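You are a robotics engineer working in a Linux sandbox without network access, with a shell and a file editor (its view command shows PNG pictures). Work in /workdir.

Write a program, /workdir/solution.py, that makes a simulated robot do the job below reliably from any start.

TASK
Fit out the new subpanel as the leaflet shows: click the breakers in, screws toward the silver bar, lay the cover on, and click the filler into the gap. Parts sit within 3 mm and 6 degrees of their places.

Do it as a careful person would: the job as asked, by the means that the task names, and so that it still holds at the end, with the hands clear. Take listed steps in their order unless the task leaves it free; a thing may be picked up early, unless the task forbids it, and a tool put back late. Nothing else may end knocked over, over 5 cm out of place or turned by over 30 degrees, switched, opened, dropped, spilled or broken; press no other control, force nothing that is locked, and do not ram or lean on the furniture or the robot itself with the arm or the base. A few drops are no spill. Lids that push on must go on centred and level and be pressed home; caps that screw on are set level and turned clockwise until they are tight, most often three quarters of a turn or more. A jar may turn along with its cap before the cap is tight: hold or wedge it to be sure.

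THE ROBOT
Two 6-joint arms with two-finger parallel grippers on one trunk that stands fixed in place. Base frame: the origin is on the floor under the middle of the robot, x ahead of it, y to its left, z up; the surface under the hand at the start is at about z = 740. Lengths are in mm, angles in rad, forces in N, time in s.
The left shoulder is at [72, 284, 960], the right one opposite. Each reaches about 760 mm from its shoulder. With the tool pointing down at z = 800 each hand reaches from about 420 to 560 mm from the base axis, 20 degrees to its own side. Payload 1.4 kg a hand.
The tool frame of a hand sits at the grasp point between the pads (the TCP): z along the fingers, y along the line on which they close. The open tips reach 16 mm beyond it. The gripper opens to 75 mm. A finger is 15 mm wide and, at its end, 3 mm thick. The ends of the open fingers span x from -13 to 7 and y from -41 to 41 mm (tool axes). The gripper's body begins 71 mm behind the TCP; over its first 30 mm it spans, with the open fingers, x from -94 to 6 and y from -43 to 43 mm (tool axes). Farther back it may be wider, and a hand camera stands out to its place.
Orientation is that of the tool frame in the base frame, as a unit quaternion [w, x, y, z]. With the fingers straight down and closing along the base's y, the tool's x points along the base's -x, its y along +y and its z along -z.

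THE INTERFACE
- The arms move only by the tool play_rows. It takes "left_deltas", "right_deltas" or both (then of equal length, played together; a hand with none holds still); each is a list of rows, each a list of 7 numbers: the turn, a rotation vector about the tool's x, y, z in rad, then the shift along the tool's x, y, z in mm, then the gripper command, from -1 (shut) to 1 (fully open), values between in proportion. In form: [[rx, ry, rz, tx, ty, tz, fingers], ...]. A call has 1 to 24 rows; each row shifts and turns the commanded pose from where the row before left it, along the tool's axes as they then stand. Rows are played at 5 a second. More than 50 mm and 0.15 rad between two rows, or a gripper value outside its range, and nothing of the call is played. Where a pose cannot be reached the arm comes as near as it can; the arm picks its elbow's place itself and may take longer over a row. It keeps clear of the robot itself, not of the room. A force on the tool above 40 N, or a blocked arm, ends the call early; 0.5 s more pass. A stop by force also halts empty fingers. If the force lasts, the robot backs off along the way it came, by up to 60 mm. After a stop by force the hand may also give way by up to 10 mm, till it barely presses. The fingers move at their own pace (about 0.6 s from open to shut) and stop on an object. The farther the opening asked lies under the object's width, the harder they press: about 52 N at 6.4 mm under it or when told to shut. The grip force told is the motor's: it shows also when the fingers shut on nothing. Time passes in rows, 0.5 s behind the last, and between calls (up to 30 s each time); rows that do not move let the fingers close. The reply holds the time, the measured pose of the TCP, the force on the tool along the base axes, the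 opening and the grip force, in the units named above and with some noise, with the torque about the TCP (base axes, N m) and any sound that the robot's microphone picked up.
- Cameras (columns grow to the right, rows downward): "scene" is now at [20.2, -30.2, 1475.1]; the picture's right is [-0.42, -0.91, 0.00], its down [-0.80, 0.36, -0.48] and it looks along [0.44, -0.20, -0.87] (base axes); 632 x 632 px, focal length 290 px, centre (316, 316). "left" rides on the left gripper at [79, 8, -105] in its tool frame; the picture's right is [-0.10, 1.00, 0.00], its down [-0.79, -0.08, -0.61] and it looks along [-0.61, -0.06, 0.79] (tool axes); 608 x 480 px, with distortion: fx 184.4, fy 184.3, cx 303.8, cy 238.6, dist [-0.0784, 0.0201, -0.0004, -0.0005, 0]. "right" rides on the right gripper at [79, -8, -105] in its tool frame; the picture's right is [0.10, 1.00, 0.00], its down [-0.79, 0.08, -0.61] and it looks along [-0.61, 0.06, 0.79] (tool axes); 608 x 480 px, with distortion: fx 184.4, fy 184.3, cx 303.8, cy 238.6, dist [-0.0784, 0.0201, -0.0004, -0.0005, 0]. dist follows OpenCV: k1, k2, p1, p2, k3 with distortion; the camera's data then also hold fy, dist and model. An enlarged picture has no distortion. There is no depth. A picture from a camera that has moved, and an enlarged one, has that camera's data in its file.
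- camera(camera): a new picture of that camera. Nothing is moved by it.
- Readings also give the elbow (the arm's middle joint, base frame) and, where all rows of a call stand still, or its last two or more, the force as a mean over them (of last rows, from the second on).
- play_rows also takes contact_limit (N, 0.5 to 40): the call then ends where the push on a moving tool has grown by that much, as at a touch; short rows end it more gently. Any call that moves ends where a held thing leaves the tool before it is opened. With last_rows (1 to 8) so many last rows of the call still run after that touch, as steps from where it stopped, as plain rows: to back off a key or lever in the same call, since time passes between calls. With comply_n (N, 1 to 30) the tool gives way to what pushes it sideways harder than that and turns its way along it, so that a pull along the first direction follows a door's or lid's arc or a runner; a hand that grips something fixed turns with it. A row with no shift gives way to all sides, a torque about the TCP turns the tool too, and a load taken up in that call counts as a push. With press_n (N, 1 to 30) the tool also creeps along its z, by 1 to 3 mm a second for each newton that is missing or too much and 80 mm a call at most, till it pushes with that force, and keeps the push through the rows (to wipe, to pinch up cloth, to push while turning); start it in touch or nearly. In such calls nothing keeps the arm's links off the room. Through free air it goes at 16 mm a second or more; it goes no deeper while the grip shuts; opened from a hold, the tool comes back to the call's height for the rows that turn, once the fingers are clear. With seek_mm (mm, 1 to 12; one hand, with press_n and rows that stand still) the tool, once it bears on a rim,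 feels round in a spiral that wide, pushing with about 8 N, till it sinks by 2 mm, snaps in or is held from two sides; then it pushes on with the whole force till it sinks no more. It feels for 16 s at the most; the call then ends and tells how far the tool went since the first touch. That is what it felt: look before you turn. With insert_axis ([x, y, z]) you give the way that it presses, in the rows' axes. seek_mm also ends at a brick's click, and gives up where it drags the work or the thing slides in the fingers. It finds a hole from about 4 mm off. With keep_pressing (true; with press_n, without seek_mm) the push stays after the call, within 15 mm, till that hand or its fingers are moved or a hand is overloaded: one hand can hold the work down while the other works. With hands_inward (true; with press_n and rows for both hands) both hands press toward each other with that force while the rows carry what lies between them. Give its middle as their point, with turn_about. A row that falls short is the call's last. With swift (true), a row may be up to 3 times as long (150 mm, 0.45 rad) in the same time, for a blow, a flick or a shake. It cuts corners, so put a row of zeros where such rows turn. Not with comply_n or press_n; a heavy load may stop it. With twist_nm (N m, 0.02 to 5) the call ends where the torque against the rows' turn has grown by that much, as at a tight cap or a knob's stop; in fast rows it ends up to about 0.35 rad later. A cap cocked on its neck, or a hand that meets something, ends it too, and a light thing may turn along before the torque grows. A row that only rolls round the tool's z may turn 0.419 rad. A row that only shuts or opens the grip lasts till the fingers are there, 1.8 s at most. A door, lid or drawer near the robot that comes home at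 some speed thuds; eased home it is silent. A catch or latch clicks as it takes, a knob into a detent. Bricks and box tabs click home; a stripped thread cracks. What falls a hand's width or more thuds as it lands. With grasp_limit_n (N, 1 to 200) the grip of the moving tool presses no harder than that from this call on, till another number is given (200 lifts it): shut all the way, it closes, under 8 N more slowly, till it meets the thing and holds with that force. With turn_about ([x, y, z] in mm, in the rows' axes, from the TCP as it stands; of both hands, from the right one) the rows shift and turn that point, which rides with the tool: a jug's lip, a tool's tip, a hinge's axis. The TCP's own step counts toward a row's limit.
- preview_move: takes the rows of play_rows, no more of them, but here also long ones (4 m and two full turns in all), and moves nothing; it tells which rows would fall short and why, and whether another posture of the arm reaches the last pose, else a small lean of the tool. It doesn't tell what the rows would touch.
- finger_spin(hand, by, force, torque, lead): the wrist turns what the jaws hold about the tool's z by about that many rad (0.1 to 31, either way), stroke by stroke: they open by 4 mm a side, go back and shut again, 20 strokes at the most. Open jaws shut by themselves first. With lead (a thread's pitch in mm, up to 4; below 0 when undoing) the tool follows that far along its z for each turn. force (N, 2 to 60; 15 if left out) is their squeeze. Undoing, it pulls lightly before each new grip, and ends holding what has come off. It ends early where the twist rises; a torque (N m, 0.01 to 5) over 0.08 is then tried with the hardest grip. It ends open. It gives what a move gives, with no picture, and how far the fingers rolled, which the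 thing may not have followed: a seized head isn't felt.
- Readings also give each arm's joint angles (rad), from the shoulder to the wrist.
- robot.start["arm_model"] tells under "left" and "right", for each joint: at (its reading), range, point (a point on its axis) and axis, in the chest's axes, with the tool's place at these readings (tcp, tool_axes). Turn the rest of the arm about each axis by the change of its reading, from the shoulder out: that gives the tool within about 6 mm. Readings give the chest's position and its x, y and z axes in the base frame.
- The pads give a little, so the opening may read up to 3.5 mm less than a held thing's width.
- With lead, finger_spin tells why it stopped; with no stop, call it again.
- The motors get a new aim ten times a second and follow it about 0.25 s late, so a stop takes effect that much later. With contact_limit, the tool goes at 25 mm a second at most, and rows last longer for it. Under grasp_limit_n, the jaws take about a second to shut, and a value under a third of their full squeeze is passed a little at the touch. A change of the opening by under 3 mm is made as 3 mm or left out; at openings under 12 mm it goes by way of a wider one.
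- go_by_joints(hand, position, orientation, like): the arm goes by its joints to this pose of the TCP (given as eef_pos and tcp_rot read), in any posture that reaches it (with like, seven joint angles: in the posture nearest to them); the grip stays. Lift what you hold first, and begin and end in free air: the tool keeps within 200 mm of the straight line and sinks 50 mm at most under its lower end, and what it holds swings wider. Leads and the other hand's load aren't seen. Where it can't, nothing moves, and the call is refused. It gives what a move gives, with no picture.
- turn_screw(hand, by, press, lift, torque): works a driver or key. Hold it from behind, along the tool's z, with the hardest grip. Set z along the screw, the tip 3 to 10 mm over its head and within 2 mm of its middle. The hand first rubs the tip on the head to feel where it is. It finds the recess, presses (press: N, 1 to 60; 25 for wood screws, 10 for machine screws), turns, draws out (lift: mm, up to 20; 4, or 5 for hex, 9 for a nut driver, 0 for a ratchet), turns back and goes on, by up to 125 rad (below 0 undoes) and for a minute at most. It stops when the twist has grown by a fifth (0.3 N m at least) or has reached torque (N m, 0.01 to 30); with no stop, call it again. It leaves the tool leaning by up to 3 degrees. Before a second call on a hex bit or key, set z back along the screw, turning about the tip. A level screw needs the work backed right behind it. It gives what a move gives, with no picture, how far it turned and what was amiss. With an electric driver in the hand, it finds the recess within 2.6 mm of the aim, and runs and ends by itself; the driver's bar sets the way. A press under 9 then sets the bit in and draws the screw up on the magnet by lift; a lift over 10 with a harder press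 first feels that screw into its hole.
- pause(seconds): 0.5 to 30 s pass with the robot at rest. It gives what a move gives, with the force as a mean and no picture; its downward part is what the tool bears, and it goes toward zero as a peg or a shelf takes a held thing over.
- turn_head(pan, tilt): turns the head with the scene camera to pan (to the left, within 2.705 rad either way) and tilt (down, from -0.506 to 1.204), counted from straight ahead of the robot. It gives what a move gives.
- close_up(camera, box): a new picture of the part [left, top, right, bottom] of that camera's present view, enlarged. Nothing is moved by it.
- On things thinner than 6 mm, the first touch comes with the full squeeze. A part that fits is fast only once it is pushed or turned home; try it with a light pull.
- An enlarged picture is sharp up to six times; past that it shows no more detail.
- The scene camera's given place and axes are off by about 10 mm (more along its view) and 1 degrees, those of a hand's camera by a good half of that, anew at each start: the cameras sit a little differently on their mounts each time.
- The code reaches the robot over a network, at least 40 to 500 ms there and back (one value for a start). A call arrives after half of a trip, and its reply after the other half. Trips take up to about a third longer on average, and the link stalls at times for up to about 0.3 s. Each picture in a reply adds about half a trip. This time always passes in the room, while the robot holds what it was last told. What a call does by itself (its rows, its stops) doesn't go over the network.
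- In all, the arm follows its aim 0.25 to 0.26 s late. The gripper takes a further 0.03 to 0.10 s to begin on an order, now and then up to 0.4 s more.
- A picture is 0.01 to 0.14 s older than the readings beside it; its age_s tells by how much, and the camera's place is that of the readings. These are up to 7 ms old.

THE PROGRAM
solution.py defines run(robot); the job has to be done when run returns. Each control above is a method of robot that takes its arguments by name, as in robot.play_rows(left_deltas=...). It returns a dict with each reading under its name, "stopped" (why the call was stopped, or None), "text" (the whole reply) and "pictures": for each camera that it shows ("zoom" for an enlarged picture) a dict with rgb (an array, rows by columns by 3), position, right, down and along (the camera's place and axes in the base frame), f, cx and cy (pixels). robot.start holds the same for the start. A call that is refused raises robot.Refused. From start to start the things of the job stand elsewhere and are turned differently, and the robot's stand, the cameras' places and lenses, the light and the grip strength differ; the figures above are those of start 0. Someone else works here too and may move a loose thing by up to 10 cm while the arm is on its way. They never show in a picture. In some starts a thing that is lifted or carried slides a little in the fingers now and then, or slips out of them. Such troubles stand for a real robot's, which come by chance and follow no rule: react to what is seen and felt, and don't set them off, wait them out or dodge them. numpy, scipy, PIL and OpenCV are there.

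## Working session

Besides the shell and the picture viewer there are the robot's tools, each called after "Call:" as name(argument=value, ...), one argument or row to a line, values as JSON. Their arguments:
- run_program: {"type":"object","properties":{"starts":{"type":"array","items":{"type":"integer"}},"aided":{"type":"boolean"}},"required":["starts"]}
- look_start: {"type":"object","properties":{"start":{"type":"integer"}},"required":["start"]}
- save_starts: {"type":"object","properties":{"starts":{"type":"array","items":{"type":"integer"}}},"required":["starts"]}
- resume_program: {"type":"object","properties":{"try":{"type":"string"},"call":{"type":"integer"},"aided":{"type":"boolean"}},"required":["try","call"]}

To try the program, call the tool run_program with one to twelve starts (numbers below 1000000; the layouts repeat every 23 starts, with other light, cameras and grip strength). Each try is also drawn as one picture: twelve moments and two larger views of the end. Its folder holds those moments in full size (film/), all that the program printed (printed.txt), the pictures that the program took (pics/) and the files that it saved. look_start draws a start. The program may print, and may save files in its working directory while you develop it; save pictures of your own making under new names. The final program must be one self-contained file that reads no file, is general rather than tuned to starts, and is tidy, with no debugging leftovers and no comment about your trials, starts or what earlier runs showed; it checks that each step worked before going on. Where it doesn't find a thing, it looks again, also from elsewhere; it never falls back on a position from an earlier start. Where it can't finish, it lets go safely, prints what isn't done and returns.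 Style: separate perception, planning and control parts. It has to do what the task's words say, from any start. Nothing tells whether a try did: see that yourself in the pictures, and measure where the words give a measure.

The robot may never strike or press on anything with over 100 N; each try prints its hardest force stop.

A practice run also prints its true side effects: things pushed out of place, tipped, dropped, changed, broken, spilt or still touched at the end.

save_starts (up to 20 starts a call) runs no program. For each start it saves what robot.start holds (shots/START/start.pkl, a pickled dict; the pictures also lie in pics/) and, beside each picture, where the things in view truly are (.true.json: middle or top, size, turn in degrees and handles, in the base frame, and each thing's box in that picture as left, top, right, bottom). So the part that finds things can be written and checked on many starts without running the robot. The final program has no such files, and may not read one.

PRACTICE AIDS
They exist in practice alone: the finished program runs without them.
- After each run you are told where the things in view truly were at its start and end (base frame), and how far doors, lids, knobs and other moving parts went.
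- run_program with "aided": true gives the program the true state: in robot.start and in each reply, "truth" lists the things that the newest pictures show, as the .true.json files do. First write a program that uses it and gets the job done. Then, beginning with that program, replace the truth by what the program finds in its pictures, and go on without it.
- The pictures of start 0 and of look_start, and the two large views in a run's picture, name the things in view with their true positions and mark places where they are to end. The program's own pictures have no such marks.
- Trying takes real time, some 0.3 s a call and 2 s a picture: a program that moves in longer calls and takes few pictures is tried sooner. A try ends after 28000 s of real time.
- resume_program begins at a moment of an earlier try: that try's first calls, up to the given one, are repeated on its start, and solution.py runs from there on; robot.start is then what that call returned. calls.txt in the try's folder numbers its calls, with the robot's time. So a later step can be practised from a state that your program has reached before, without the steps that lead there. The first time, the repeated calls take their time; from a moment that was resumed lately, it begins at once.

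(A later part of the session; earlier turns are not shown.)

```bash
cd /workdir && ls && wc -l src/*.py && cat mk.sh && cat tmp/cfg.py && ls runs | tail -30
```

```text
__pycache__
lg.sh
m.py
mk.sh
mont.py
pics
runs
shots
solution.py
src
start0
tmp
   122 src/a_geom.py
    95 src/b_kin.py
   376 src/c_track.py
   104 src/d_parts.py
    76 src/e2_colour.py
    52 src/e_hand.py
   134 src/f_belief.py
   231 src/g_robot.py
   128 src/h_eyes.py
    81 src/i_plan.py
   239 src/j_route.py
   133 src/k2_hunt.py
   204 src/k_survey.py
   115 src/l_push.py
   205 src/m_site.py
   281 src/n_skills.py
   305 src/o_job.py
  2881 total
#!/bin/bash
cd /workdir
python - "$@" <<'P'
import sys
order='a_geom b_kin c_track d_parts e_hand e2_colour f_belief h_eyes k_survey k2_hunt i_plan j_route l_push m_site g_robot n_skills o_job'.split()
parts=[open(f'src/{f}.py').read().strip('\n') for f in order]+[open(f).read() for f in sys.argv[1:]]
open('solution.py','w').write('\n\n\n'.join(parts)+'\n')
P
python -m py_compile solution.py
# deliberate drops of the cover on its way over the panel's rim
_rng=np.random.default_rng(int(time.time()*1000)%100000); _n=[0]
_li=Hands.lower_into
def li(self,arm,seat,stages,beyond=0.0):
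    if arm.load is self.site.cover and _n[0]<CFG.get('drops',4):
        _n[0]+=1; panel=self.site.panel; goal=panel.T@shifted(seat,[0,0,56])@inv(arm.hold)
        for _ in range(200):
            off=rot_z(_rng.uniform(0,110))@[_rng.uniform(70,210),0,_rng.uniform(0,60)]
            P=spun(shifted(goal,off),np.zeros(3),_rng.uniform(-10,45)); _,re,tu,_=arm.solve(P[None])
            if re[0]>3 and tu[0]>.05: break
        self.hover(arm,P,0)
        log('  DROP',arm.load.kind,off)
        g=min(2*(arm.grasp.width+10)/OPEN-1,1); self.link.call('play_rows',**{arm.side+'_deltas':[[0.0]*6+[g]]*4})
        lost,arm.load,arm.opening=arm.load,None,arm.grasp.opening; lost.lose(arm.pose()[:3,3]); raise Setback('dropped '+lost.kind)
    return _li(self,arm,seat,stages,beyond)
Hands.lower_into=li
Job.TRIES_PER_STEP=12
Grasp.makeshift=False
CFG.update(resume='054_start29/ck_clear_hands.pkl',drops=5)
_run=Job.run
def run_(self): self.stale=True; _run(self)
Job.run=run_
052_start4
052_start5
052_start6
052_start7
052_start9
053_start2
053_start26
053_start6
053_start9
054_start23
054_start27
054_start28
054_start29
054_start30
054_start33
054_start34
054_start49
055_start29
056_start29
057_start12
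057_start13
057_start14
057_start15
057_start16
057_start17
057_start18
057_start19
057_start20
057_start21
057_start22
```

```bash
cd /workdir && cat src/k_survey.py src/k2_hunt.py
```

```text
# ======================================================================================
# Perception: searching the table
# ======================================================================================

def plan_view(tiles):
    """Enlarged pictures joined into one that looks straight down, a pixel to a millimetre of table."""
    eye, width, height = tiles[0].T[:3, 3], 1700, 950
    picture = {"f": eye[2] - TABLE, "cx": 700 - eye[1], "cy": 1100 - eye[0], "position": eye,
               "right": -EY, "down": -EX, "along": -EZ, "rgb": np.zeros((height, width, 3), np.uint8)}
    plan = View(picture)
    total, weight = np.zeros((height, width, 3), np.float32), np.full((height, width), 1e-6, np.float32)
    for tile in tiles:
        corners = np.float32(tile.centre + cells((-100, 100), (-100, 100)))
        warp = cv2.getPerspectiveTransform(corners, np.float32(plan.project(tile.on_plane(corners, TABLE))))
        ramp = lambda n: np.minimum(np.arange(n), np.arange(n)[::-1]).astype(np.float32) ** 2
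        feather = cv2.warpPerspective(np.minimum.outer(ramp(tile.height), ramp(tile.width)), warp, (width, height))
        total += feather[..., None] * cv2.warpPerspective(tile.rgb, warp, (width, height), flags=cv2.INTER_CUBIC)
        weight += feather
    return View({**picture, "rgb": (total / weight[..., None]).astype(np.uint8)})


def distinct(points, distance):
    """Indices of the points that lie apart from all earlier ones."""
    kept = []
    for k, point in enumerate(points):
        if all(np.linalg.norm((point - points[j])[:2]) > distance for j in kept):
            kept.append(k)
    return kept


def cells(xs, ys):
    return list(itertools.product(xs, ys))


def sheet_places(view, shape):
    """Likely poses of the leaflet, best first: where a picture is brighter just within its outline than outside it."""
    line, outward = shape.points[::5], np.cross(shape.tangents[::5], EZ)
    spots = np.insert(np.array(cells(range(550, 950, 10), range(-900, 700, 10)), float), 2, TABLE, 1)
    found = []
    for turn in range(-28, 29, 4):
        T = pose(rot_z(turn - 90) @ rot_x(64))
        inner, outer = (view.sample(view.tone, view.project(apply(T, line + d * outward) + spots[:, None]))
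                        for d in (-8, 12))
        scores = np.clip((inner - outer).mean(2), -0.1, 0.25).mean(1)
        found += [(scores[k], shifted(T, spots[k])) for k in np.argsort(-scores)[:40]]
    poses = [T for _, T in sorted(found, key=lambda f: -f[0])]
    return [poses[k] for k in distinct([T[:3, 3] for T in poses], 50)]


class Survey:
    """One search of a plan view. What is accounted for is erased, so that the rest stands out."""

    NEAREST, POOR, GOOD = 200, 0.48, 0.62

    def __init__(self, eyes, sensor, picture, plan, small_cells, span):
        self.eyes, self.sensor, self.picture, self.view = eyes, sensor, picture, plan
        self.coarse, self.fine = EdgeMaps(plan, 5), EdgeMaps(plan, 3)
        self.small_cells, self.span = small_cells, span

    @classmethod
    def of_table(cls, eyes, head, arms):
        plan = plan_view(head.tiles())
        head.aim(plan)
        survey = cls(eyes, head, plan, plan, cells((280, 490, 700), range(-800, 600, 200)), 120)
        for arm in arms:
            survey.erase(padded(apply(arm.pose(), hand_spheres(OPEN)[:, :3]), 45))
        return survey

    @classmethod
    def of_spot(cls, eyes, arm, point):
        picture, steps = eyes.shoot(arm, point[None], 190), np.array([-100, 0, 100])
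        survey = cls(eyes, arm, picture, plan_view([picture]), cells(point[0] + steps, point[1] + steps), 60)
        for side in np.split(apply(picture.tool, hand_spheres(arm.read("finger_gap"))[:2 * len(FINGER), :3]), 2):
            survey.erase(padded(side, 8))
        for thing in eyes.things:
            if thing.anchor is not None:
                survey.erase(padded(thing.corners, 2))
        return survey

    def erase(self, points):
        self.coarse.erase(points)
        self.fine.erase(points)

    def screens(self):
        return self.eyes.screens(self.sensor, self.picture, None)

    def confirm(self, thing):
        """Whether a thing is where it is believed to be."""
        if self.eyes.look(self.sensor, thing, self.picture) is None:
            return False
        self.erase(padded(thing.corners, 0 if isinstance(thing, Breaker) else 3))
        return True

    def sweep(self, maps, shape, rest, headings, centres, span):
        """Likely poses of a shape round some spots of the table, best first."""
        found = []
        for x, y in centres:
            poses = [shifted(spun(rest, shape.middle, h), [x, y, 0]) for h in headings]
            found += maps.best_shifts(shape, poses, span, None, EZ)[:5]
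        poses = [T for _, T in sorted(found, key=lambda f: -f[0])]
        return [poses[k] for k in distinct([apply(T, shape.middle) for T in poses], 30)]

    def polish(self, shape, poses, span):
        """The best fit on the table near any of some poses."""
        solids = self.screens()
        fits = [fit_shape(self.view, shape, T, freedom((8, 8, 1.5), (0.5, 0.5, 5)), (7, 4, 3), solids)
                for _, T in self.fine.best_shifts(shape, poses, span, solids, EZ)[:2]]
        if not fits:
            return 0.0, poses[0]
        fit = max(fits, key=lambda f: f.score)
        turn = twist_between(poses[0], fit.T, np.zeros(3))
        level = spun(poses[0], shape.middle, heading(rot(turn[3:])[:, 0]))
        return fit.quality, shifted(level, (apply(fit.T, shape.middle) - apply(level, shape.middle)) * [1, 1, 0])

    def find_large(self, thing):
        rest, centres = pose(None, TABLE * EZ), cells((400, 680), range(-800, 600, 300))
        poses = self.sweep(self.coarse, thing.shape, rest, range(0, 360, 6), centres, 180)
        turns = [a + b for a in (0, -4, -2, 2, 4) for b in (0, 180)]
        fits = [self.polish(thing.shape, [spun(T, thing.shape.middle, a) for a in turns], 25) for T in poses[:4]]
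        inner = thing.shape.middle + 0.6 * (thing.shape.corners - thing.shape.middle)
        fits = [(score, T) for score, T in fits if all(self.eyes.is_free(point) for point in apply(T, inner))]
        if fits:
            self.adopt(thing, max(fits, key=lambda f: f[0])[1])

    def find_leaflet(self, thing):
        """It stands too tall for the plan view, so it is sought in pictures of its own."""
        for T in sheet_places(self.sensor.overview(), thing.shape)[:3]:
            view = self.sensor.close_up(padded(apply(T, thing.shape.corners), 40))
            poses = [spun(T, thing.shape.middle, a) for a in (0, -2, 2, -4, 4)]
            score, T = Survey(self.eyes, self.sensor, view, view, [], 0).polish(thing.shape, poses, 25)
            if score > 0.35:
                thing.put(T, 20, 3)
                return self.erase(thing.corners)

    def adopt(self, thing, T):
        thing.put(T, 20, 5)
        thing.forget()
        if not self.confirm(thing):
            thing.lose()

    def small_fits(self, shapes, rests, limit):
        """For likely spots one after the other, the best score, shape and pose."""
        lists = [self.sweep(self.fine, shapes[0], resting(shapes[0], R), range(0, 360, 15), self.small_cells, self.span)
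                 for R in rests[:2]]
        spots = [apply(T, shapes[0].middle) for rank in itertools.zip_longest(*lists) for T in rank if T is not None]
        spots = [spot for spot in spots if spot[0] > self.NEAREST]
        for k in distinct(spots, 25)[:limit]:
            guesses = []
            for shape, R in itertools.product(shapes, rests):
                poses = [spun(resting(shape, R, spots[k]), shape.middle, h) for h in range(0, 360, 12)]
                guesses += [(score, shape, T) for score, T in self.fine.best_shifts(shape, poses, 36, None, EZ)[:1]]
            best = sorted(guesses, key=lambda g: -g[0])[:3]
            fits = [(*self.polish(shape, [spun(T @ end, shape.middle, a) for a in (0, -5, 5)], 9), shape)
                    for score, shape, T in best if score > 0.2 for end in (np.eye(4), HALF_TURN)]
            fits = [(score, T, shape) for score, T, shape in fits if self.eyes.is_free(apply(T, shape.middle))]
            if fits:
                yield max(fits, key=lambda f: f[0])

    def find_breakers(self, breakers):
        """Find as many breakers as are missing and tell their kinds apart. Gives those in doubt."""
        shapes, found = sorted({b.shape for b in breakers}, key=lambda s: s.blocks[0].half[0]), []
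        solids, doubtful = self.screens(), []
        for score, T, shape in self.small_fits(shapes, (ON_SIDE, UPRIGHT, ON_END), 70):
            twin, twin_score = best_twin(self.view, shape, T, solids)
            if twin_score > score + 0.02:
                score, T = max((score, T), self.polish(shape, [T @ twin], 6), key=lambda f: f[0])
            if score > self.POOR:
                found = sorted(found + [(score, T, shape)], key=lambda f: -f[0])
                found = [found[k] for k in distinct([apply(T, s.middle) for _, T, s in found], 35)][:len(breakers)]
            if score > self.GOOD:
                middle = apply(T, shape.middle)
                self.erase(middle + 0.9 * (apply(T, shape.corners) - middle))
            if sum(f[0] > self.GOOD for f in found) == len(breakers):
                break
        costs = [colour_misfits(self.view, shape, T, solids)[b.kind] + 9 * (shape is not b.shape)
                 for _, T, shape in found for b in breakers]
        for i, k in zip(*linear_sum_assignment(np.reshape(costs, (len(found), len(breakers))))):
            score, T, shape = found[i]
            self.adopt(breakers[k], resting(breakers[k].shape, T[:3, :3], apply(T, shape.middle)))
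            if score < self.GOOD:
                doubtful.append(breakers[k])
        return doubtful

    def find_filler(self, filler):
        solids, best = self.screens(), (self.POOR, None)
        for score, T, shape in self.small_fits([filler.shape], FILLER_RESTS, 60):
            body, ground = body_tones(self.view, shape, T, solids)
            if np.mean(body - ground) < -0.3 and score > best[0]:
                best = (score, T)
            if best[0] > self.GOOD + 0.05:
                break
        if best[1] is None:
            return []
        self.adopt(filler, best[1])
        return [filler] if best[0] < self.GOOD or best[1][2, 2] < 0.9 else []

    def find_small(self, things):
        """Find some breakers and the filler. Gives those that were found but are in doubt."""
        breakers = [t for t in things if isinstance(t, Breaker)]
        doubtful = self.find_breakers(breakers) if breakers else []
        for thing in things:
            if thing.kind == "filler":
                doubtful += self.find_filler(thing)
        return [t for t in doubtful if t.anchor is not None]
# ======================================================================================
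# Perception: finding a thing that has fallen
# ======================================================================================

def novelty(old, new):
    """How much each pixel speaks for (up to 1) or against (down to -1) something new that hides what was there."""
    step = new - old
    had, differs = (blurred(np.square(tone - blurred(tone, 3)).sum(2), 1.5) for tone in (old, step))
    beyond_shade = np.square(blurred(step - np.minimum(step.mean(2, keepdims=True), 0), 1)).sum(2)
    altered = np.maximum(differs / (differs + 0.5 * had + 0.005), beyond_shade / (beyond_shade + 0.09))
    kept = np.maximum(had / (had + 3 * differs + 0.005), 0.6 * np.exp(-100 * blurred(np.square(step).sum(2), 1)))
    return altered - kept


class Record:
    """A plan view, with the things known in it."""

    def __init__(self, view, things):
        self.view, self.states = view, {thing: (thing.shape, thing.T) for thing in things}
        self.outlines = {thing: view.project(thing.corners) for thing in things}

    def shows(self, thing):
        """Whether it still shows a thing as that is now."""
        shape, T = self.states[thing]
        return shape is thing.shape and mismatch(shape, T, thing.T) < 10


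class Change:
    """What is unaccounted for between two records: what is new, and what has stayed where a lost thing was."""

    def __init__(self, before, now, panel):
        self.view, size = now.view, now.view.tone.shape[:2]
        was, lies = before.outlines[panel], now.outlines[panel]
        slide = np.linalg.lstsq(np.insert(was, 2, 1, 1), lies[:len(was)], rcond=None)[0].T
        slid = cv2.warpAffine(before.view.tone, slide, size[::-1])
        self.map = novelty(np.where(outline_mask(size, lies)[..., None], slid, before.view.tone), now.view.tone)
        for thing in before.outlines.keys() - now.outlines.keys():
            mask = outline_mask(size, before.outlines[thing])
            self.map[mask] = np.maximum(-self.map[mask], 0)
        for thing, outline in now.outlines.items():
            if thing is not panel and np.abs(outline - before.outlines.get(thing, 0)).max() > 3:
                self.map[outline_mask(size, outline)] = 0

    def at(self, points):
        return self.view.sample(self.map, self.view.project(points))

    def spots(self, near, size):
        """The points round a place where most is new over a stretch of some size."""
        offsets = np.array(cells(range(-360, 361, 6), range(-360, 361, 6)))
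        points = np.insert(near[:2] + offsets, 2, TABLE + 40, 1)
        amounts = self.view.sample(blurred(np.maximum(self.map - 0.2, 0), size / 5), self.view.project(points))
        amounts *= np.exp(-np.linalg.norm(offsets, axis=1) / 400) * (points[:, 0] > Survey.NEAREST)
        points = points[np.argsort(-amounts)[:np.count_nonzero(amounts > 0.05)]]
        return points[distinct(points, 0.7 * size)[:4]]


def ways_to_lie(step=12.0):
    """Turns spread evenly over all that there are."""
    count = int(4 * np.pi / np.radians(step) ** 2)
    tilts = np.degrees(np.arccos(1 - 2 * (np.arange(count) + 0.5) / count))
    leans = [rot_y(tilt) @ rot_z(137.508 * k) for k, tilt in enumerate(tilts)]
    return np.array([rot_z(yaw) @ lean for lean in leans for yaw in np.arange(0, 360, step)])


class Hunt:
    """One search of a close view, round a spot that has changed, for a thing in any pose on top of others."""

    def __init__(self, view, change, spot, thing, solids, room):
        self.view, self.change, self.spot, self.solids, self.room = view, change, spot, solids, room
        self.shape, self.size, self.eye = thing.shape, thing.shape.size, view.T[:3, 3]
        turns = ways_to_lie()
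        self.turns = turns[turns[:, 2, 2] > 0.75] if thing.kind == "cover" else turns[turns[:, 2, 0] > 0]
        steps = np.linspace(-0.8, 0.8, 60) * self.size
        floor = view.on_plane(view.project(spot + np.insert(cells(steps, steps), 2, 0, 1)), TABLE)
        self.ground = floor + hindrance(floor, self.eye, solids)[:, None] * (self.eye - floor)
        self.news = change.at(floor) / np.maximum(change.at(floor), 0).sum()

    def explains(self, T):
        """The share of what is new that the thing would account for at a pose, less what speaks against it."""
        return self.news @ blocked(self.ground, self.eye, moved_solids(self.shape.solids, T))

    def borne(self, T):
        """The poses along the line of sight through one pose at which something bears the thing, more or less."""
        ray = unit(apply(T, self.shape.middle) - self.eye)
        poses = shifted(np.tile(T, (42, 1, 1)), np.outer(np.arange(-110, 100, 5), ray))
        free = self.room(poses) > np.array([[-0.02], [-0.09]]) * self.size
        return poses[:-1][(free[:, :-1] & ~free[:, 1:]).any(0)]

    def guesses(self):
        """Rough poses that suit the picture's edges and what is new in it, best first."""
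        scale = self.view.f[0] / np.linalg.norm(self.spot - self.eye)
        maps = EdgeMaps(self.view, max(2, round(scale * self.size / 34)))
        pixels = np.stack(np.meshgrid(*map(np.arange, maps.maps.shape[:0:-1])), -1) * maps.shrink
        news = blurred(self.change.at(self.view.on_plane(pixels, TABLE)), 1)
        maps.maps[:-1] *= np.clip(0.5 + 1.5 * cv2.dilate(news, None), 0.2, 1)
        maps.maps[-1] += news
        poses = [pose(R, self.spot - R @ self.shape.middle) for R in self.turns]
        rated = []
        for score, T in maps.best_shifts(self.shape, poses, 0.3 * scale * self.size, plain=0.25)[:500]:
            middle = apply(T, self.shape.middle)
            swing = np.cross(unit(self.spot - self.eye), unit(middle - self.eye))
            rated += [(score + 0.4 * self.explains(P), P) for P in self.borne(nudged(T, np.r_[0, 0, 0, swing], middle))]
        return [T for _, T in sorted(rated, key=lambda r: -r[0])]

    def refine(self, starts, reaches, apart):
        """The worth and pose of the fits from some poses that are clear of other things and lie apart; best first."""
        fits = [fit_shape(self.view, self.shape, T, freedom(0.05 * self.size, 7), reaches, self.solids) for T in starts]
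        kept = []
        for worth, T in sorted([(self.worth(f), f.T) for f in fits], key=lambda find: -find[0]):
            if self.room(T[None])[0] > -0.08 * self.size:
                if all(mismatch(self.shape, T, other) > apart * self.size for _, other in kept):
                    kept.append((worth, T))
        return kept

    def worth(self, fit):
        return fit.score + fit.found + 0.8 * self.explains(fit.T)

    def jostled(self, T):
        """A pose, and the same changed a little in each of the ways that a picture shows least."""
        middle = apply(T, self.shape.middle)
        twists = [np.r_[10 * unit(middle - self.eye), 0, 0, 0]]
        twists += [np.r_[0, 0, 0, 0.12 * axis] for axis in self.view.T[:3, :2].T]
        return [T] + [nudged(T, sign * twist, middle) for twist in twists for sign in (1, -1)]

    def finds(self, seats):
        """The worth and pose of the best few finds. One in a seat is likelier, since things are let down over them."""
        finds = self.refine(self.guesses()[:150], (12, 7, 4, 3), 0.06)
        for apart in (0.06, 0.06, 0.12):
            finds = self.refine([P for _, T in finds[:12] for P in self.jostled(T)], (7, 4, 3), apart)
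        seated = [fit_shape(self.view, self.shape, T, freedom(1.5, 1.5), (7, 4, 3), self.solids)
                  for T in seats if self.explains(T) > 0.2]
        finds += [(self.worth(fit) + 0.15, fit.T) for fit in seated]
        return sorted([find for find in finds if find[0] > 1.15], key=lambda find: -find[0])[:8]
```

```bash
cd /workdir && cat src/o_job.py src/d_parts.py src/e2_colour.py
```

```text
# ======================================================================================
# The job
# ======================================================================================

class Job:
    TRIES_PER_STEP, SETBACKS_IN_ALL = 7, 36
    SEARCH_POINTS = cells((650, 370), (-150, 150, -450, 450))

    def __init__(self, robot):
        self.link, belief = Link(robot), Belief()
        self.head, self.arms = Head(self.link, belief), [Arm(self.link, belief, side) for side in ("left", "right")]
        self.site = Site(belief, self.arms)
        self.eyes = Eyes(belief, self.site.things)
        self.hands = Hands(self.link, self.site, self.eyes)
        self.stale, self.setbacks, self.tries = True, 0, 0
        self.record, self.panel_judged, self.slots = None, None, []

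    def missing(self):
        held = [arm.load for arm in self.arms]
        return [t for t in self.site.things if t.anchor is None and t not in held]

    def fallen(self):
        return [t for t in self.site.placed() if t.astray]

    def viewer(self, point):
        """Bring the handiest hand's camera to bear on a point. Gives its arm, or None if neither can see it."""
        for arm in sorted(self.arms, key=lambda a: (a.load is not None, np.linalg.norm(point - a.kin.base))):
            if self.hands.lookout(arm, point) is not None:
                if arm.load is not None:
                    self.put_away(arm)
                self.hands.view(arm, point)
                return arm
        return None

    def search(self, survey):
        """Find the small things that are missing, and check doubtful finds from close by."""
        missing = self.missing()
        doubtful = survey.find_small(missing)
        for thing in doubtful if self.tries < 2 else [t for t in missing if t.anchor is not None]:
            arm = self.viewer(thing.middle)
            if arm is None or self.eyes.look(arm, thing, least=0.53) is None:
                thing.lose()

    def look_near(self, point):
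        """Search round a point of the table with a hand's camera."""
        point = np.r_[point[:2], TABLE]
        arm = self.viewer(point)
        if arm is not None:
            self.search(Survey.of_spot(self.eyes, arm, point))

    def look_for_fallen(self, thing, plan):
        """Search for a thing that does not lie flat on the table, where a plan view differs from the one on record."""
        site = self.site
        change = Change(self.record, Record(plan, site.placed()), site.panel)
        seats = [site.panel.T @ seat @ end for part, seat in site.seats() if part.shape is thing.shape
                 for end in (np.eye(4), HALF_TURN)]
        for spot in change.spots(thing.lost_near, thing.shape.size):
            self.park_hands()
            picture = self.head.close_up(padded(spot[None], thing.shape.size))
            solids = self.eyes.screens(self.head, picture, thing)
            finds = Hunt(picture, change, spot, thing, solids, site.room_to_lie(thing)).finds(seats)
            if finds:
                thing.put(finds[0][1], astray=True)
                arm = self.viewer(thing.middle)
                if arm is not None:
                    self.eyes.look(arm, site.panel)
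                    view = self.eyes.choose(arm, thing, finds)
                    if view and self.eyes.look(self.head, thing, picture) and self.eyes.look(arm, thing, view):
                        return
                thing.lose()

    def park_hands(self):
        for arm in self.arms:
            self.hands.park(arm, (80, 80, 100)[self.tries % 3])

    def read_leaflet(self):
        """Learn what goes in each slot: with the head's camera, or else with a hand's."""
        leaflet = self.site.leaflet
        plan = self.eyes.read(self.head, leaflet, self.head.close_up(padded(leaflet.corners, 20)))
        arm = None if plan else self.viewer(apply(leaflet.T, DRAWING.mean(0)))
        if arm is not None:
            plan = self.eyes.read(arm, leaflet, self.eyes.shoot(arm, leaflet.corners, 40))
        if not plan:
            leaflet.lose(leaflet.middle)
            raise Setback("cannot read the leaflet")
        self.site.take_plan(plan)

    def look_round(self):
        """Take the hands out of the way and find out where everything is."""
        site = self.site
        lost = lambda: [t for t in self.missing() if t.lost_near is not None]
        self.park_hands()
        survey = Survey.of_table(self.eyes, self.head, self.arms)
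        for thing in site.placed():
            thing.loosen(4, 3)
            hidden = thing is site.panel and site.cover in lost() + self.fallen()
            if not survey.confirm(thing) and not hidden:
                thing.lose(thing.middle)
        if site.leaflet in self.missing():
            survey.find_leaflet(site.leaflet)
        for thing in (site.panel, site.cover):
            if thing in self.missing():
                survey.find_large(thing)
        if site.cover in lost() and site.panel.anchor is not None and self.record:
            self.look_for_fallen(site.cover, survey.view)
        if not {site.leaflet, site.panel, site.cover} & {*self.missing()}:
            if not site.plan:
                self.read_leaflet()
            self.search(survey)
            for thing in lost() if self.record else ():
                self.look_for_fallen(thing, survey.view)
            for point in [t.lost_near for t in lost()] + self.SEARCH_POINTS:
                if self.missing():
                    self.look_near(point)
        if lost() or {site.leaflet, site.panel, site.cover} & {*self.missing()}:
            raise Setback("not found: " + ", ".join(t.kind for t in self.missing()))
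        if not self.fallen():
            self.record = Record(survey.view, site.placed())
        self.stale = False

    def attempt(self, step, *arguments):
        """Do a step, with a new look at the table after each setback. Gives whether it was done."""
        for self.tries in range(self.TRIES_PER_STEP):
            if self.setbacks >= self.SETBACKS_IN_ALL:
                break
            try:
                if self.stale:
                    self.look_round()
                step(*arguments)
                return True
            except Setback as setback:
                print("Setback:", setback)
                self.stale, self.setbacks = True, self.setbacks + 1
        return False

    def prepare(self):
        for arm in self.arms:
            self.hands.calibrate(arm)
        self.site.mark_spots()

    def shove(self, thing, wish):
        """Slide a thing one stroke, if any helps, and note how well it follows a finger that presses on its top."""
        plan, start = self.site.push_for(thing, wish), thing.middle
        if plan is None:
            return False
        arm, face, tools, expected = plan
        if self.hands.push(thing, arm, face.drags, tools, expected) and face.on_top:
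            share = np.linalg.norm(thing.middle - start) / np.linalg.norm(apply(expected, thing.shape.middle) - start)
            self.site.top_grip = np.clip(share ** 2, 0.05, 0.5)
        return True

    def put_away(self, arm, keep_free=()):
        """Set the load down at the handiest free place: flat if the hold allows, else so that it tips flat."""
        site, part = self.site, arm.load
        router, obstacles = site.router(part), site.obstacles(more=keep_free)
        steps = router.route(router.holding(arm), np.zeros(len(router.holds)), obstacles, 1)[1]
        if steps:
            return self.hands.set_down(arm, steps[0][1])
        place = None if part is site.cover else site.leaning_place(arm, part, arm.grasp, arm.hold, obstacles)[1]
        if place is None:
            raise Setback(f"no place to set the {part.kind} down")
        self.hands.let_down(arm, place)
        self.look_near(part.lost_near)
        if part.anchor is None:
            self.look_round()

    def take_up(self, parts, goal, keep_free=(), set_downs=0):
        """Pick up the handiest of some like parts, or else slide one to where it is handier."""
        site, router, plans = self.site, self.site.router(parts[0]), []
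        parts = [p for p in parts if p.anchor is not None]
        if not parts:
            raise Setback("the next part is not to be seen")
        for part in parts:
            among = [part.astray or not grasp.makeshift for _, grasp in router.holds]
            start = router.costs_at(part.T, site.obstacles_beside(part), among=among)
            cost, steps = router.route(start, goal, site.obstacles(part, more=keep_free), set_downs)
            if steps:
                plans.append((cost, *router.holds[steps[0][0]], part))
            elif site.lies_oddly(part):
                plans.append((*site.odd_hold(part), part))
        cost, arm, grasp, part = min(plans, key=lambda plan: plan[0], default=(np.inf, None, None, None))
        if np.isfinite(cost):
            return self.hands.pick(arm, part, grasp)
        wishes = {p: site.toward_hands(p) for p in parts if not p.astray}
        if not any(self.shove(p, wishes[p]) for p in sorted(wishes, key=lambda p: wishes[p](p.T[None])[0])):
            for part in set(parts) - set(wishes):
                part.lose(part.middle)
            raise Setback(f"cannot get a good hold of the {parts[0].kind}")

    def fetch(self, kind, seat):
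        """Get a part of some kind into a hold that suits a seat, and fallen ones out of the way. Gives the arm."""
        site = self.site
        for _ in range(30):
            self.make_panel_handy()
            if not self.fallen() and not self.record.shows(site.panel):
                self.look_round()
            site.sort_breakers()
            parts, target, arm = site.loose(kind), site.panel.T @ seat, self.hands.holder()
            router, fallen = site.router(parts[0]), self.fallen()
            goal = router.costs_at(target, site.obstacles(*fallen), 80 if isinstance(parts[0], Breaker) else 55)
            if arm is None:
                if fallen and fallen[0] not in parts:
                    self.take_up(fallen[:1], np.zeros(len(site.router(fallen[0]).holds)), set_downs=1)
                else:
                    self.take_up(fallen[:1] or parts, goal)
                continue
            steps = []
            if arm.load in parts and not fallen:
                direct = workable(arm, site.obstacles(), target @ inv(arm.hold), arm.grasp.width + 6)
                steps = router.route(router.holding(arm), goal, site.obstacles(), 0 if direct else 1)[1]
            if not steps:
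                self.put_away(arm)
            elif steps[0][1] is None:
                return arm
            else:
                self.hands.set_down(arm, steps[0][1])
        raise Setback(f"cannot get a good hold of the {kind}")

    def make_panel_handy(self):
        """Slide the panel to where its seats are in easy reach, unless it still stands as it was left."""
        site = self.site
        if self.panel_judged is not None and np.all(np.less(gap(self.panel_judged, site.panel.T), (25, 8))):
            return
        goal = site.handy_panel_pose()
        for _ in range(20):
            if gap(goal, site.panel.T)[0] < 18:
                break
            lane, things = site.in_the_way(goal)
            arm = self.hands.holder()
            if arm is not None:
                self.put_away(arm, lane)
            elif things:
                self.take_up(things[:1], np.zeros(len(site.router(things[0]).holds)), lane, 1)
            elif not self.shove(site.panel, site.toward_pose(goal)):
                break
        self.panel_judged = site.panel.T

    def press_again(self, part, seat):
        router = self.site.router(part)
        costs = router.costs_at(self.site.panel.T @ seat, self.site.obstacles_round(seat))
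        if np.isfinite(costs).any():
            self.hands.press_again(*router.holds[costs.argmin()], seat)

    def fit(self, kind, seat, stages, clicks=True):
        if not self.site.taken(seat):
            self.hands.install(self.fetch(kind, seat), seat, stages, clicks)

    def fit_breaker(self, slot):
        away = sum(np.sign(slot - other) for other in self.site.filled() if abs(other - slot) < 1.6)
        stages = [(4 * away, 85), (4 * away, 42), (2.5 * away, 16), (1.2 * away, 0)]
        self.fit(self.site.plan[slot], breaker_seat(slot), stages)

    def secure(self):
        """If fewer clicks hold than there should be, press the parts again, the latest first."""
        clicked = [(part, seat) for part, seat in self.site.seated if part is not self.site.cover]
        for part, seat in reversed(clicked):
            if self.link.clicks < len(clicked) and (part is self.site.filler or self.site.cover in self.site.things):
                self.press_again(part, seat)
        self.link.clicks = len(clicked)

    def lay_cover(self):
        self.fit("cover", COVER_SEAT, [(0, 56), (0, 37), (0, 18), (0, 0)], clicks=False)

    def fit_filler(self):
        self.fit("filler", filler_seat(self.site.gap_slot), [(0, 52), (0, 24), (0, 13), (0, 0)])

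    def clear_hands(self):
        arm = self.hands.holder()
        if arm is not None:
            self.put_away(arm)
        for arm in self.arms:
            self.hands.park(arm)

    def choose_order(self):
        self.slots = self.site.slot_order()

    def assemble(self):
        site = self.site
        if not self.attempt(self.prepare):
            return
        self.attempt(self.make_panel_handy)
        self.attempt(self.choose_order)
        for slot in 2 * self.slots:
            if slot not in site.filled() and self.attempt(self.fit_breaker, slot):
                self.attempt(self.secure)
        if len(site.filled()) == len(site.plan) and self.attempt(self.lay_cover) and self.attempt(self.fit_filler):
            self.attempt(self.secure)

    def undone(self):
        site = self.site
        breakers = [f"the {kind} breaker in slot {int(slot)}"
                    for slot, kind in site.plan.items() if slot not in site.filled()]
        others = [f"the {part.kind}" for part in (site.cover, site.filler) if part in site.things]
        return (breakers if site.plan else ["all breakers"]) + others

    def run(self):
        self.assemble()
        self.stale, self.setbacks = False, 0
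        self.attempt(self.clear_hands)
        undone = ", ".join(self.undone())
        print(f"Not done, still to go in: {undone}." if undone else "The subpanel is fitted out.")


def run(robot):
    Job(robot).run()
# ======================================================================================
# The parts of the job, each in its own frame (z up from its base)
# ======================================================================================

TABLE = 740.0
PITCH, HALF_FIN = 25.4, 0.5
SLOT_FLOOR, SLOT_LINE = 17.0, 15.0
SLOTS = np.arange(1, 11)
UPRIGHT, ON_SIDE, ON_END, UPSIDE_DOWN, ON_HANDLE = np.eye(3), rot_y(90), rot_x(90), rot_x(180), rot_y(129)
FILLER_RESTS = (UPRIGHT, ON_SIDE, UPSIDE_DOWN, ON_HANDLE)


def sym(half):
    return (-half, half)


def slot_x(number):
    return (number - 5.5) * PITCH


def resting(shape, R, spot=(0, 0)):
    """The pose in which a shape, turned by R, rests on the table with its middle over a spot."""
    middle, lowest = R @ shape.middle, (shape.corners @ R.T)[:, 2].min()
    return pose(R, [spot[0] - middle[0], spot[1] - middle[1], TABLE - lowest])


def levelled(shape, T):
    """The pose flat on the table that T is close to, or None."""
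    up = np.round(T[2, :3])
    if np.abs(up).sum() != 1:
        return None
    level = resting(shape, T[:3, :3] @ rot(np.cross(up, T[2, :3])), apply(T, shape.middle))
    height = (apply(T, shape.middle) - apply(level, shape.middle))[2]
    return level if gap(T, level)[1] < 4 and abs(height) < 12 else None


def tipped(shape, ups):
    """For each way that may be up in a shape's frame, the way that is up once it has rolled to rest on the table."""
    corners = shape.corners - np.average([b.middle for b in shape.blocks], 0, [b.half.prod() for b in shape.blocks])
    for _ in range(120):
        lowest = corners[(ups @ corners.T).argmin(1)]
        ups = unit(ups + 0.02 * unit(lowest - ups * np.sum(ups * lowest, 1, keepdims=True)))
    return ups


def panel_shape():
    """x runs from slot 1 to slot 10, y from the silver bar to the copper bar."""
    X, Y, H, wall = 152.9, 100.3, 69.0, 1.5
    blocks = [Block(sym(X), (-Y, wall - Y), (0, H)), Block(sym(X), (Y - wall, Y), (0, H)),
              Block((-X, wall - X), sym(Y), (0, H)), Block((X - wall, X), sym(Y), (0, H)),
              Block(sym(X), sym(Y), (0, 2), trust=0),
              Block(sym(132), (-28, 56), (2, SLOT_FLOOR), trust=0),
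              Block(sym(131), (-30, -25.9), (2, 27), trust=0), Block(sym(131), (55.8, 60), (2, 27), trust=0),
              Block(sym(100.2), (-76.1, -64.1), (2, 15.2), trust=0.7)]
    blocks += [Block((x - 10.9, x + 10.9), (62.3, 85.9), (2, 27.2), trust=0.7) for x in (-40, 40)]
    marks = patch(sym(125.2), (32.8, 51.1), SLOT_FLOOR + 0.1, tint=(3, 1, 0))
    for number in SLOTS:
        x = slot_x(number)
        marks += patch((x - 10.8, x + 10.8), (-14.1, 16), SLOT_FLOOR + 0.1, tint=(1, 1, 1))
        blocks.append(Block((x - HALF_FIN, x + HALF_FIN), (34.7, 49.2), (SLOT_FLOOR, 28.8), trust=0.6))
    return Shape(blocks, marks, 5.0)


def breaker_shape(half):
    """x across the poles, y from the screw end to the notched end."""
    blocks = [Block(sym(half), sym(38), (0, 52), bevel=(0.2, 1.2, 0.2)),
              Block(sym(half), sym(21), (52, 64), bevel=(0.4, 1.2, 0.2)),
              Block(sym(half - 6), (-7.4, 1.4), (64, 75), bevel=0.4)]
    marks = []
    for x in ([0] if half < 20 else sym(PITCH / 2)):
        marks += patch((x - 4.5, x + 4.5), -38.05, (29, 39), side=-1)
    return Shape(blocks, marks, 3.0)


def cover_shape():
    """Laid out like the panel beneath it."""
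    X, near, far, wall, plate, top = 131.4, -8.9, 39.4, 1.5, 9.5, 21.3
    blocks = [Block(sym(157), (-105, near + wall), (0, plate)), Block(sym(157), (far - wall, 105), (0, plate)),
              Block((-157, wall - X), sym(105), (0, plate)), Block((X - wall, 157), sym(105), (0, plate)),
              Block(sym(X), (near, near + wall), (plate, top)), Block(sym(X), (far - wall, far), (plate, top)),
              Block((-X, wall - X), (near, far), (plate, top)), Block((X - wall, X), (near, far), (plate, top))]
    return Shape(blocks, patch(sym(86), (-89, -27), plate + 0.1, tint=(1, 0.6, -1.5), trust=1.5), 5.0)


def filler_shape():
    return Shape([Block(sym(12.4), sym(20.9), (0, 10), bevel=(1, 1, 0), trust=0.6),
                  Block(sym(12.4), sym(25), (10, 11.7)),
                  Block(sym(6), sym(12.8), (11.7, 19.7), bevel=0.3, trust=0.5)], spacing=2.0)


def leaflet_shape():
    """The sheet lies in the plane z = 0, with its stand behind it."""
    return Shape([Block(sym(212), (0, 300), (-100, 0), trust=0)], patch(sym(212), (0, 300), 0.1, tint=(1, 1, 1)), 6.0)


def finger_outline(opening):
    """The fingers' outline as the hand's own camera sees it, in the tool frame."""
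    line = np.array([(-45.6, 2.13, -34.76), (-16.27, 0.15, -2.26), (-5.81, -0.08, 8.32), (-1.94, -0.08, 11.88),
                     (7.59, 0.04, 12.31), (7.96, 2.83, 13.19), (8.03, 7.83, -14.9), (8.3, 14.47, -31.33),
                     (7.74, 20.87, -45.55)]) + [0, opening / 2, 0]
    facing = np.array([0.6, 0, -0.8])
    marks = [(a * flip, b * flip, facing, 1.0, np.zeros(3))
             for flip in ([1, 1, 1], [1, -1, 1]) for a, b in zip(line, line[1:])]
    return Shape([Block(sym(1), sym(1), (500, 501), trust=0)], marks, 1.5)
# ======================================================================================
# Perception: colours
# ======================================================================================

# Redness and greenness of the toggle against the body, and the body's brightness against the table.
COLOURS = {"twenty": (0.9, -0.3, -0.1), "fifteen": (-0.6, 0.0, -0.7),
           "ground fault": (0.0, 0.0, 0.4), "double": (-0.1, 0.45, -0.75)}


def body_tones(view, shape, T, solids):
    """The tone of a part's first block, and that of the table round it."""
    pixels = face_pixels(view, shape, T, shape.blocks[0].skin(4, 2), solids)
    radius = 0.7 * shape.size
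    ring = np.array([rot_z(a) @ [radius, 0, 0] for a in range(0, 360, 12)]) + [*apply(T, shape.middle)[:2], TABLE]
    ground = np.median(view.sample(view.tone, view.project(ring)), 0)
    return (np.median(view.sample(view.tone, pixels), 0) if len(pixels) else ground), ground


def read_toggle(view, shape, T, solids):
    """The toggle's tone, and how much (-1 to 1) its place speaks for T against T reversed."""
    poses, toggle = [T, T @ HALF_TURN], shape.blocks[2]
    shared, own = [], []
    for mine, other in (poses, poses[::-1]):
        pixels = face_pixels(view, shape, mine, toggle.skin(1.2, 0.8), solids)
        outline = cv2.convexHull(view.project(apply(other, toggle.corners())).astype(np.float32))
        both = np.array([cv2.pointPolygonTest(outline, p.tolist(), False) > 0 for p in pixels], bool)
        if min(both.sum(), (~both).sum()) < 3:
            return None, 0.0
        tones = view.sample(view.tone, pixels)
        shared.append(tones[both])
        own.append(tones[~both])
    tone = np.median(np.concatenate(shared), 0)
    as_is, reverse = (np.linalg.norm((t - tone) @ (np.eye(3) - 0.25), axis=1).mean() for t in own)
    return tone, (reverse - as_is) / (reverse + as_is + 0.15)


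def colour_misfits(view, shape, T, solids):
    """How badly a breaker's colours suit each kind."""
    body, ground = body_tones(view, shape, T, solids)
    toggle = read_toggle(view, shape, T, solids)[0]
    red, green, blue = np.full(3, np.nan) if toggle is None else toggle - body
    seen = np.array([red - blue, green - (red + blue) / 2, np.mean(body - ground)])
    return {kind: np.nansum(np.log1p(((seen - usual) / [0.3, 0.2, 0.25]) ** 2)) for kind, usual in COLOURS.items()}


# The leaflet's drawing from above: where it is on the sheet, and for each kind of part in it
# the redness and greenness of its middle and its brightness, against the cover drawn round it.
DRAWING = np.array([(35, -15, 0), (240, 140, 0)], float)
DRAWN = {"twenty": (0.85, -0.4, -0.1), "fifteen": (-0.8, -0.1, -0.15), "double": (-0.15, 0.5, -0.25),
         "ground fault": (0.05, 0.0, 0.2), "filler": (0.0, 0.0, -0.3)}


def drawn_slots(view, sheet):
    """The colours of the drawing's slots. It is squared up to 2 px a millimetre and placed by its yellow label."""
    xs, ys = np.meshgrid(*(np.arange(low, high, 0.5) for low, high in DRAWING.T[:2]))
    tone = view.sample(view.tone, view.project(apply(sheet, np.stack([xs, ys, 0 * xs], -1))))
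    yellow = tone @ np.float32([0.5, 0.5, -1])
    label = (cv2.blur(yellow, (135, 49)) - cv2.blur(yellow, (151, 61)))[:-104, 110:-110]
    row, column = np.add(np.unravel_index(label.argmax(), label.shape), (0, 110))
    tone -= np.median(tone[row + 84:row + 104, column - 60:column + 60], (0, 1))
    for x in column + np.round(0.79 * slot_x(SLOTS)).astype(int):
        red, green, blue = tone[row + 52:row + 59, x - 3:x + 4].mean((0, 1))
        yield red - blue, green - (red + blue) / 2, np.percentile(tone[row + 43:row + 72, x - 6:x + 7].mean(2), 85)


def read_plan(view, sheet):
    """The kind of part for each slot, a double one halfway between its two; None if the drawing is not clear."""
    misfits = np.linalg.norm(np.array([*drawn_slots(view, sheet)])[:, None] - [*DRAWN.values()], axis=2)
    plan, free = {}, {slot: [*DRAWN][k] for slot, k in zip(SLOTS, misfits.argmin(1))}
    while free:
        slot = min(free)
        kind = free.pop(slot)
        if kind == "double" and free.pop(slot + 1, None) != kind:
            return None
        plan[slot + 0.5 * (kind == "double")] = kind
    return plan if misfits.min(1).max() < 0.3 and [*plan.values()].count("filler") == 1 else None
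```

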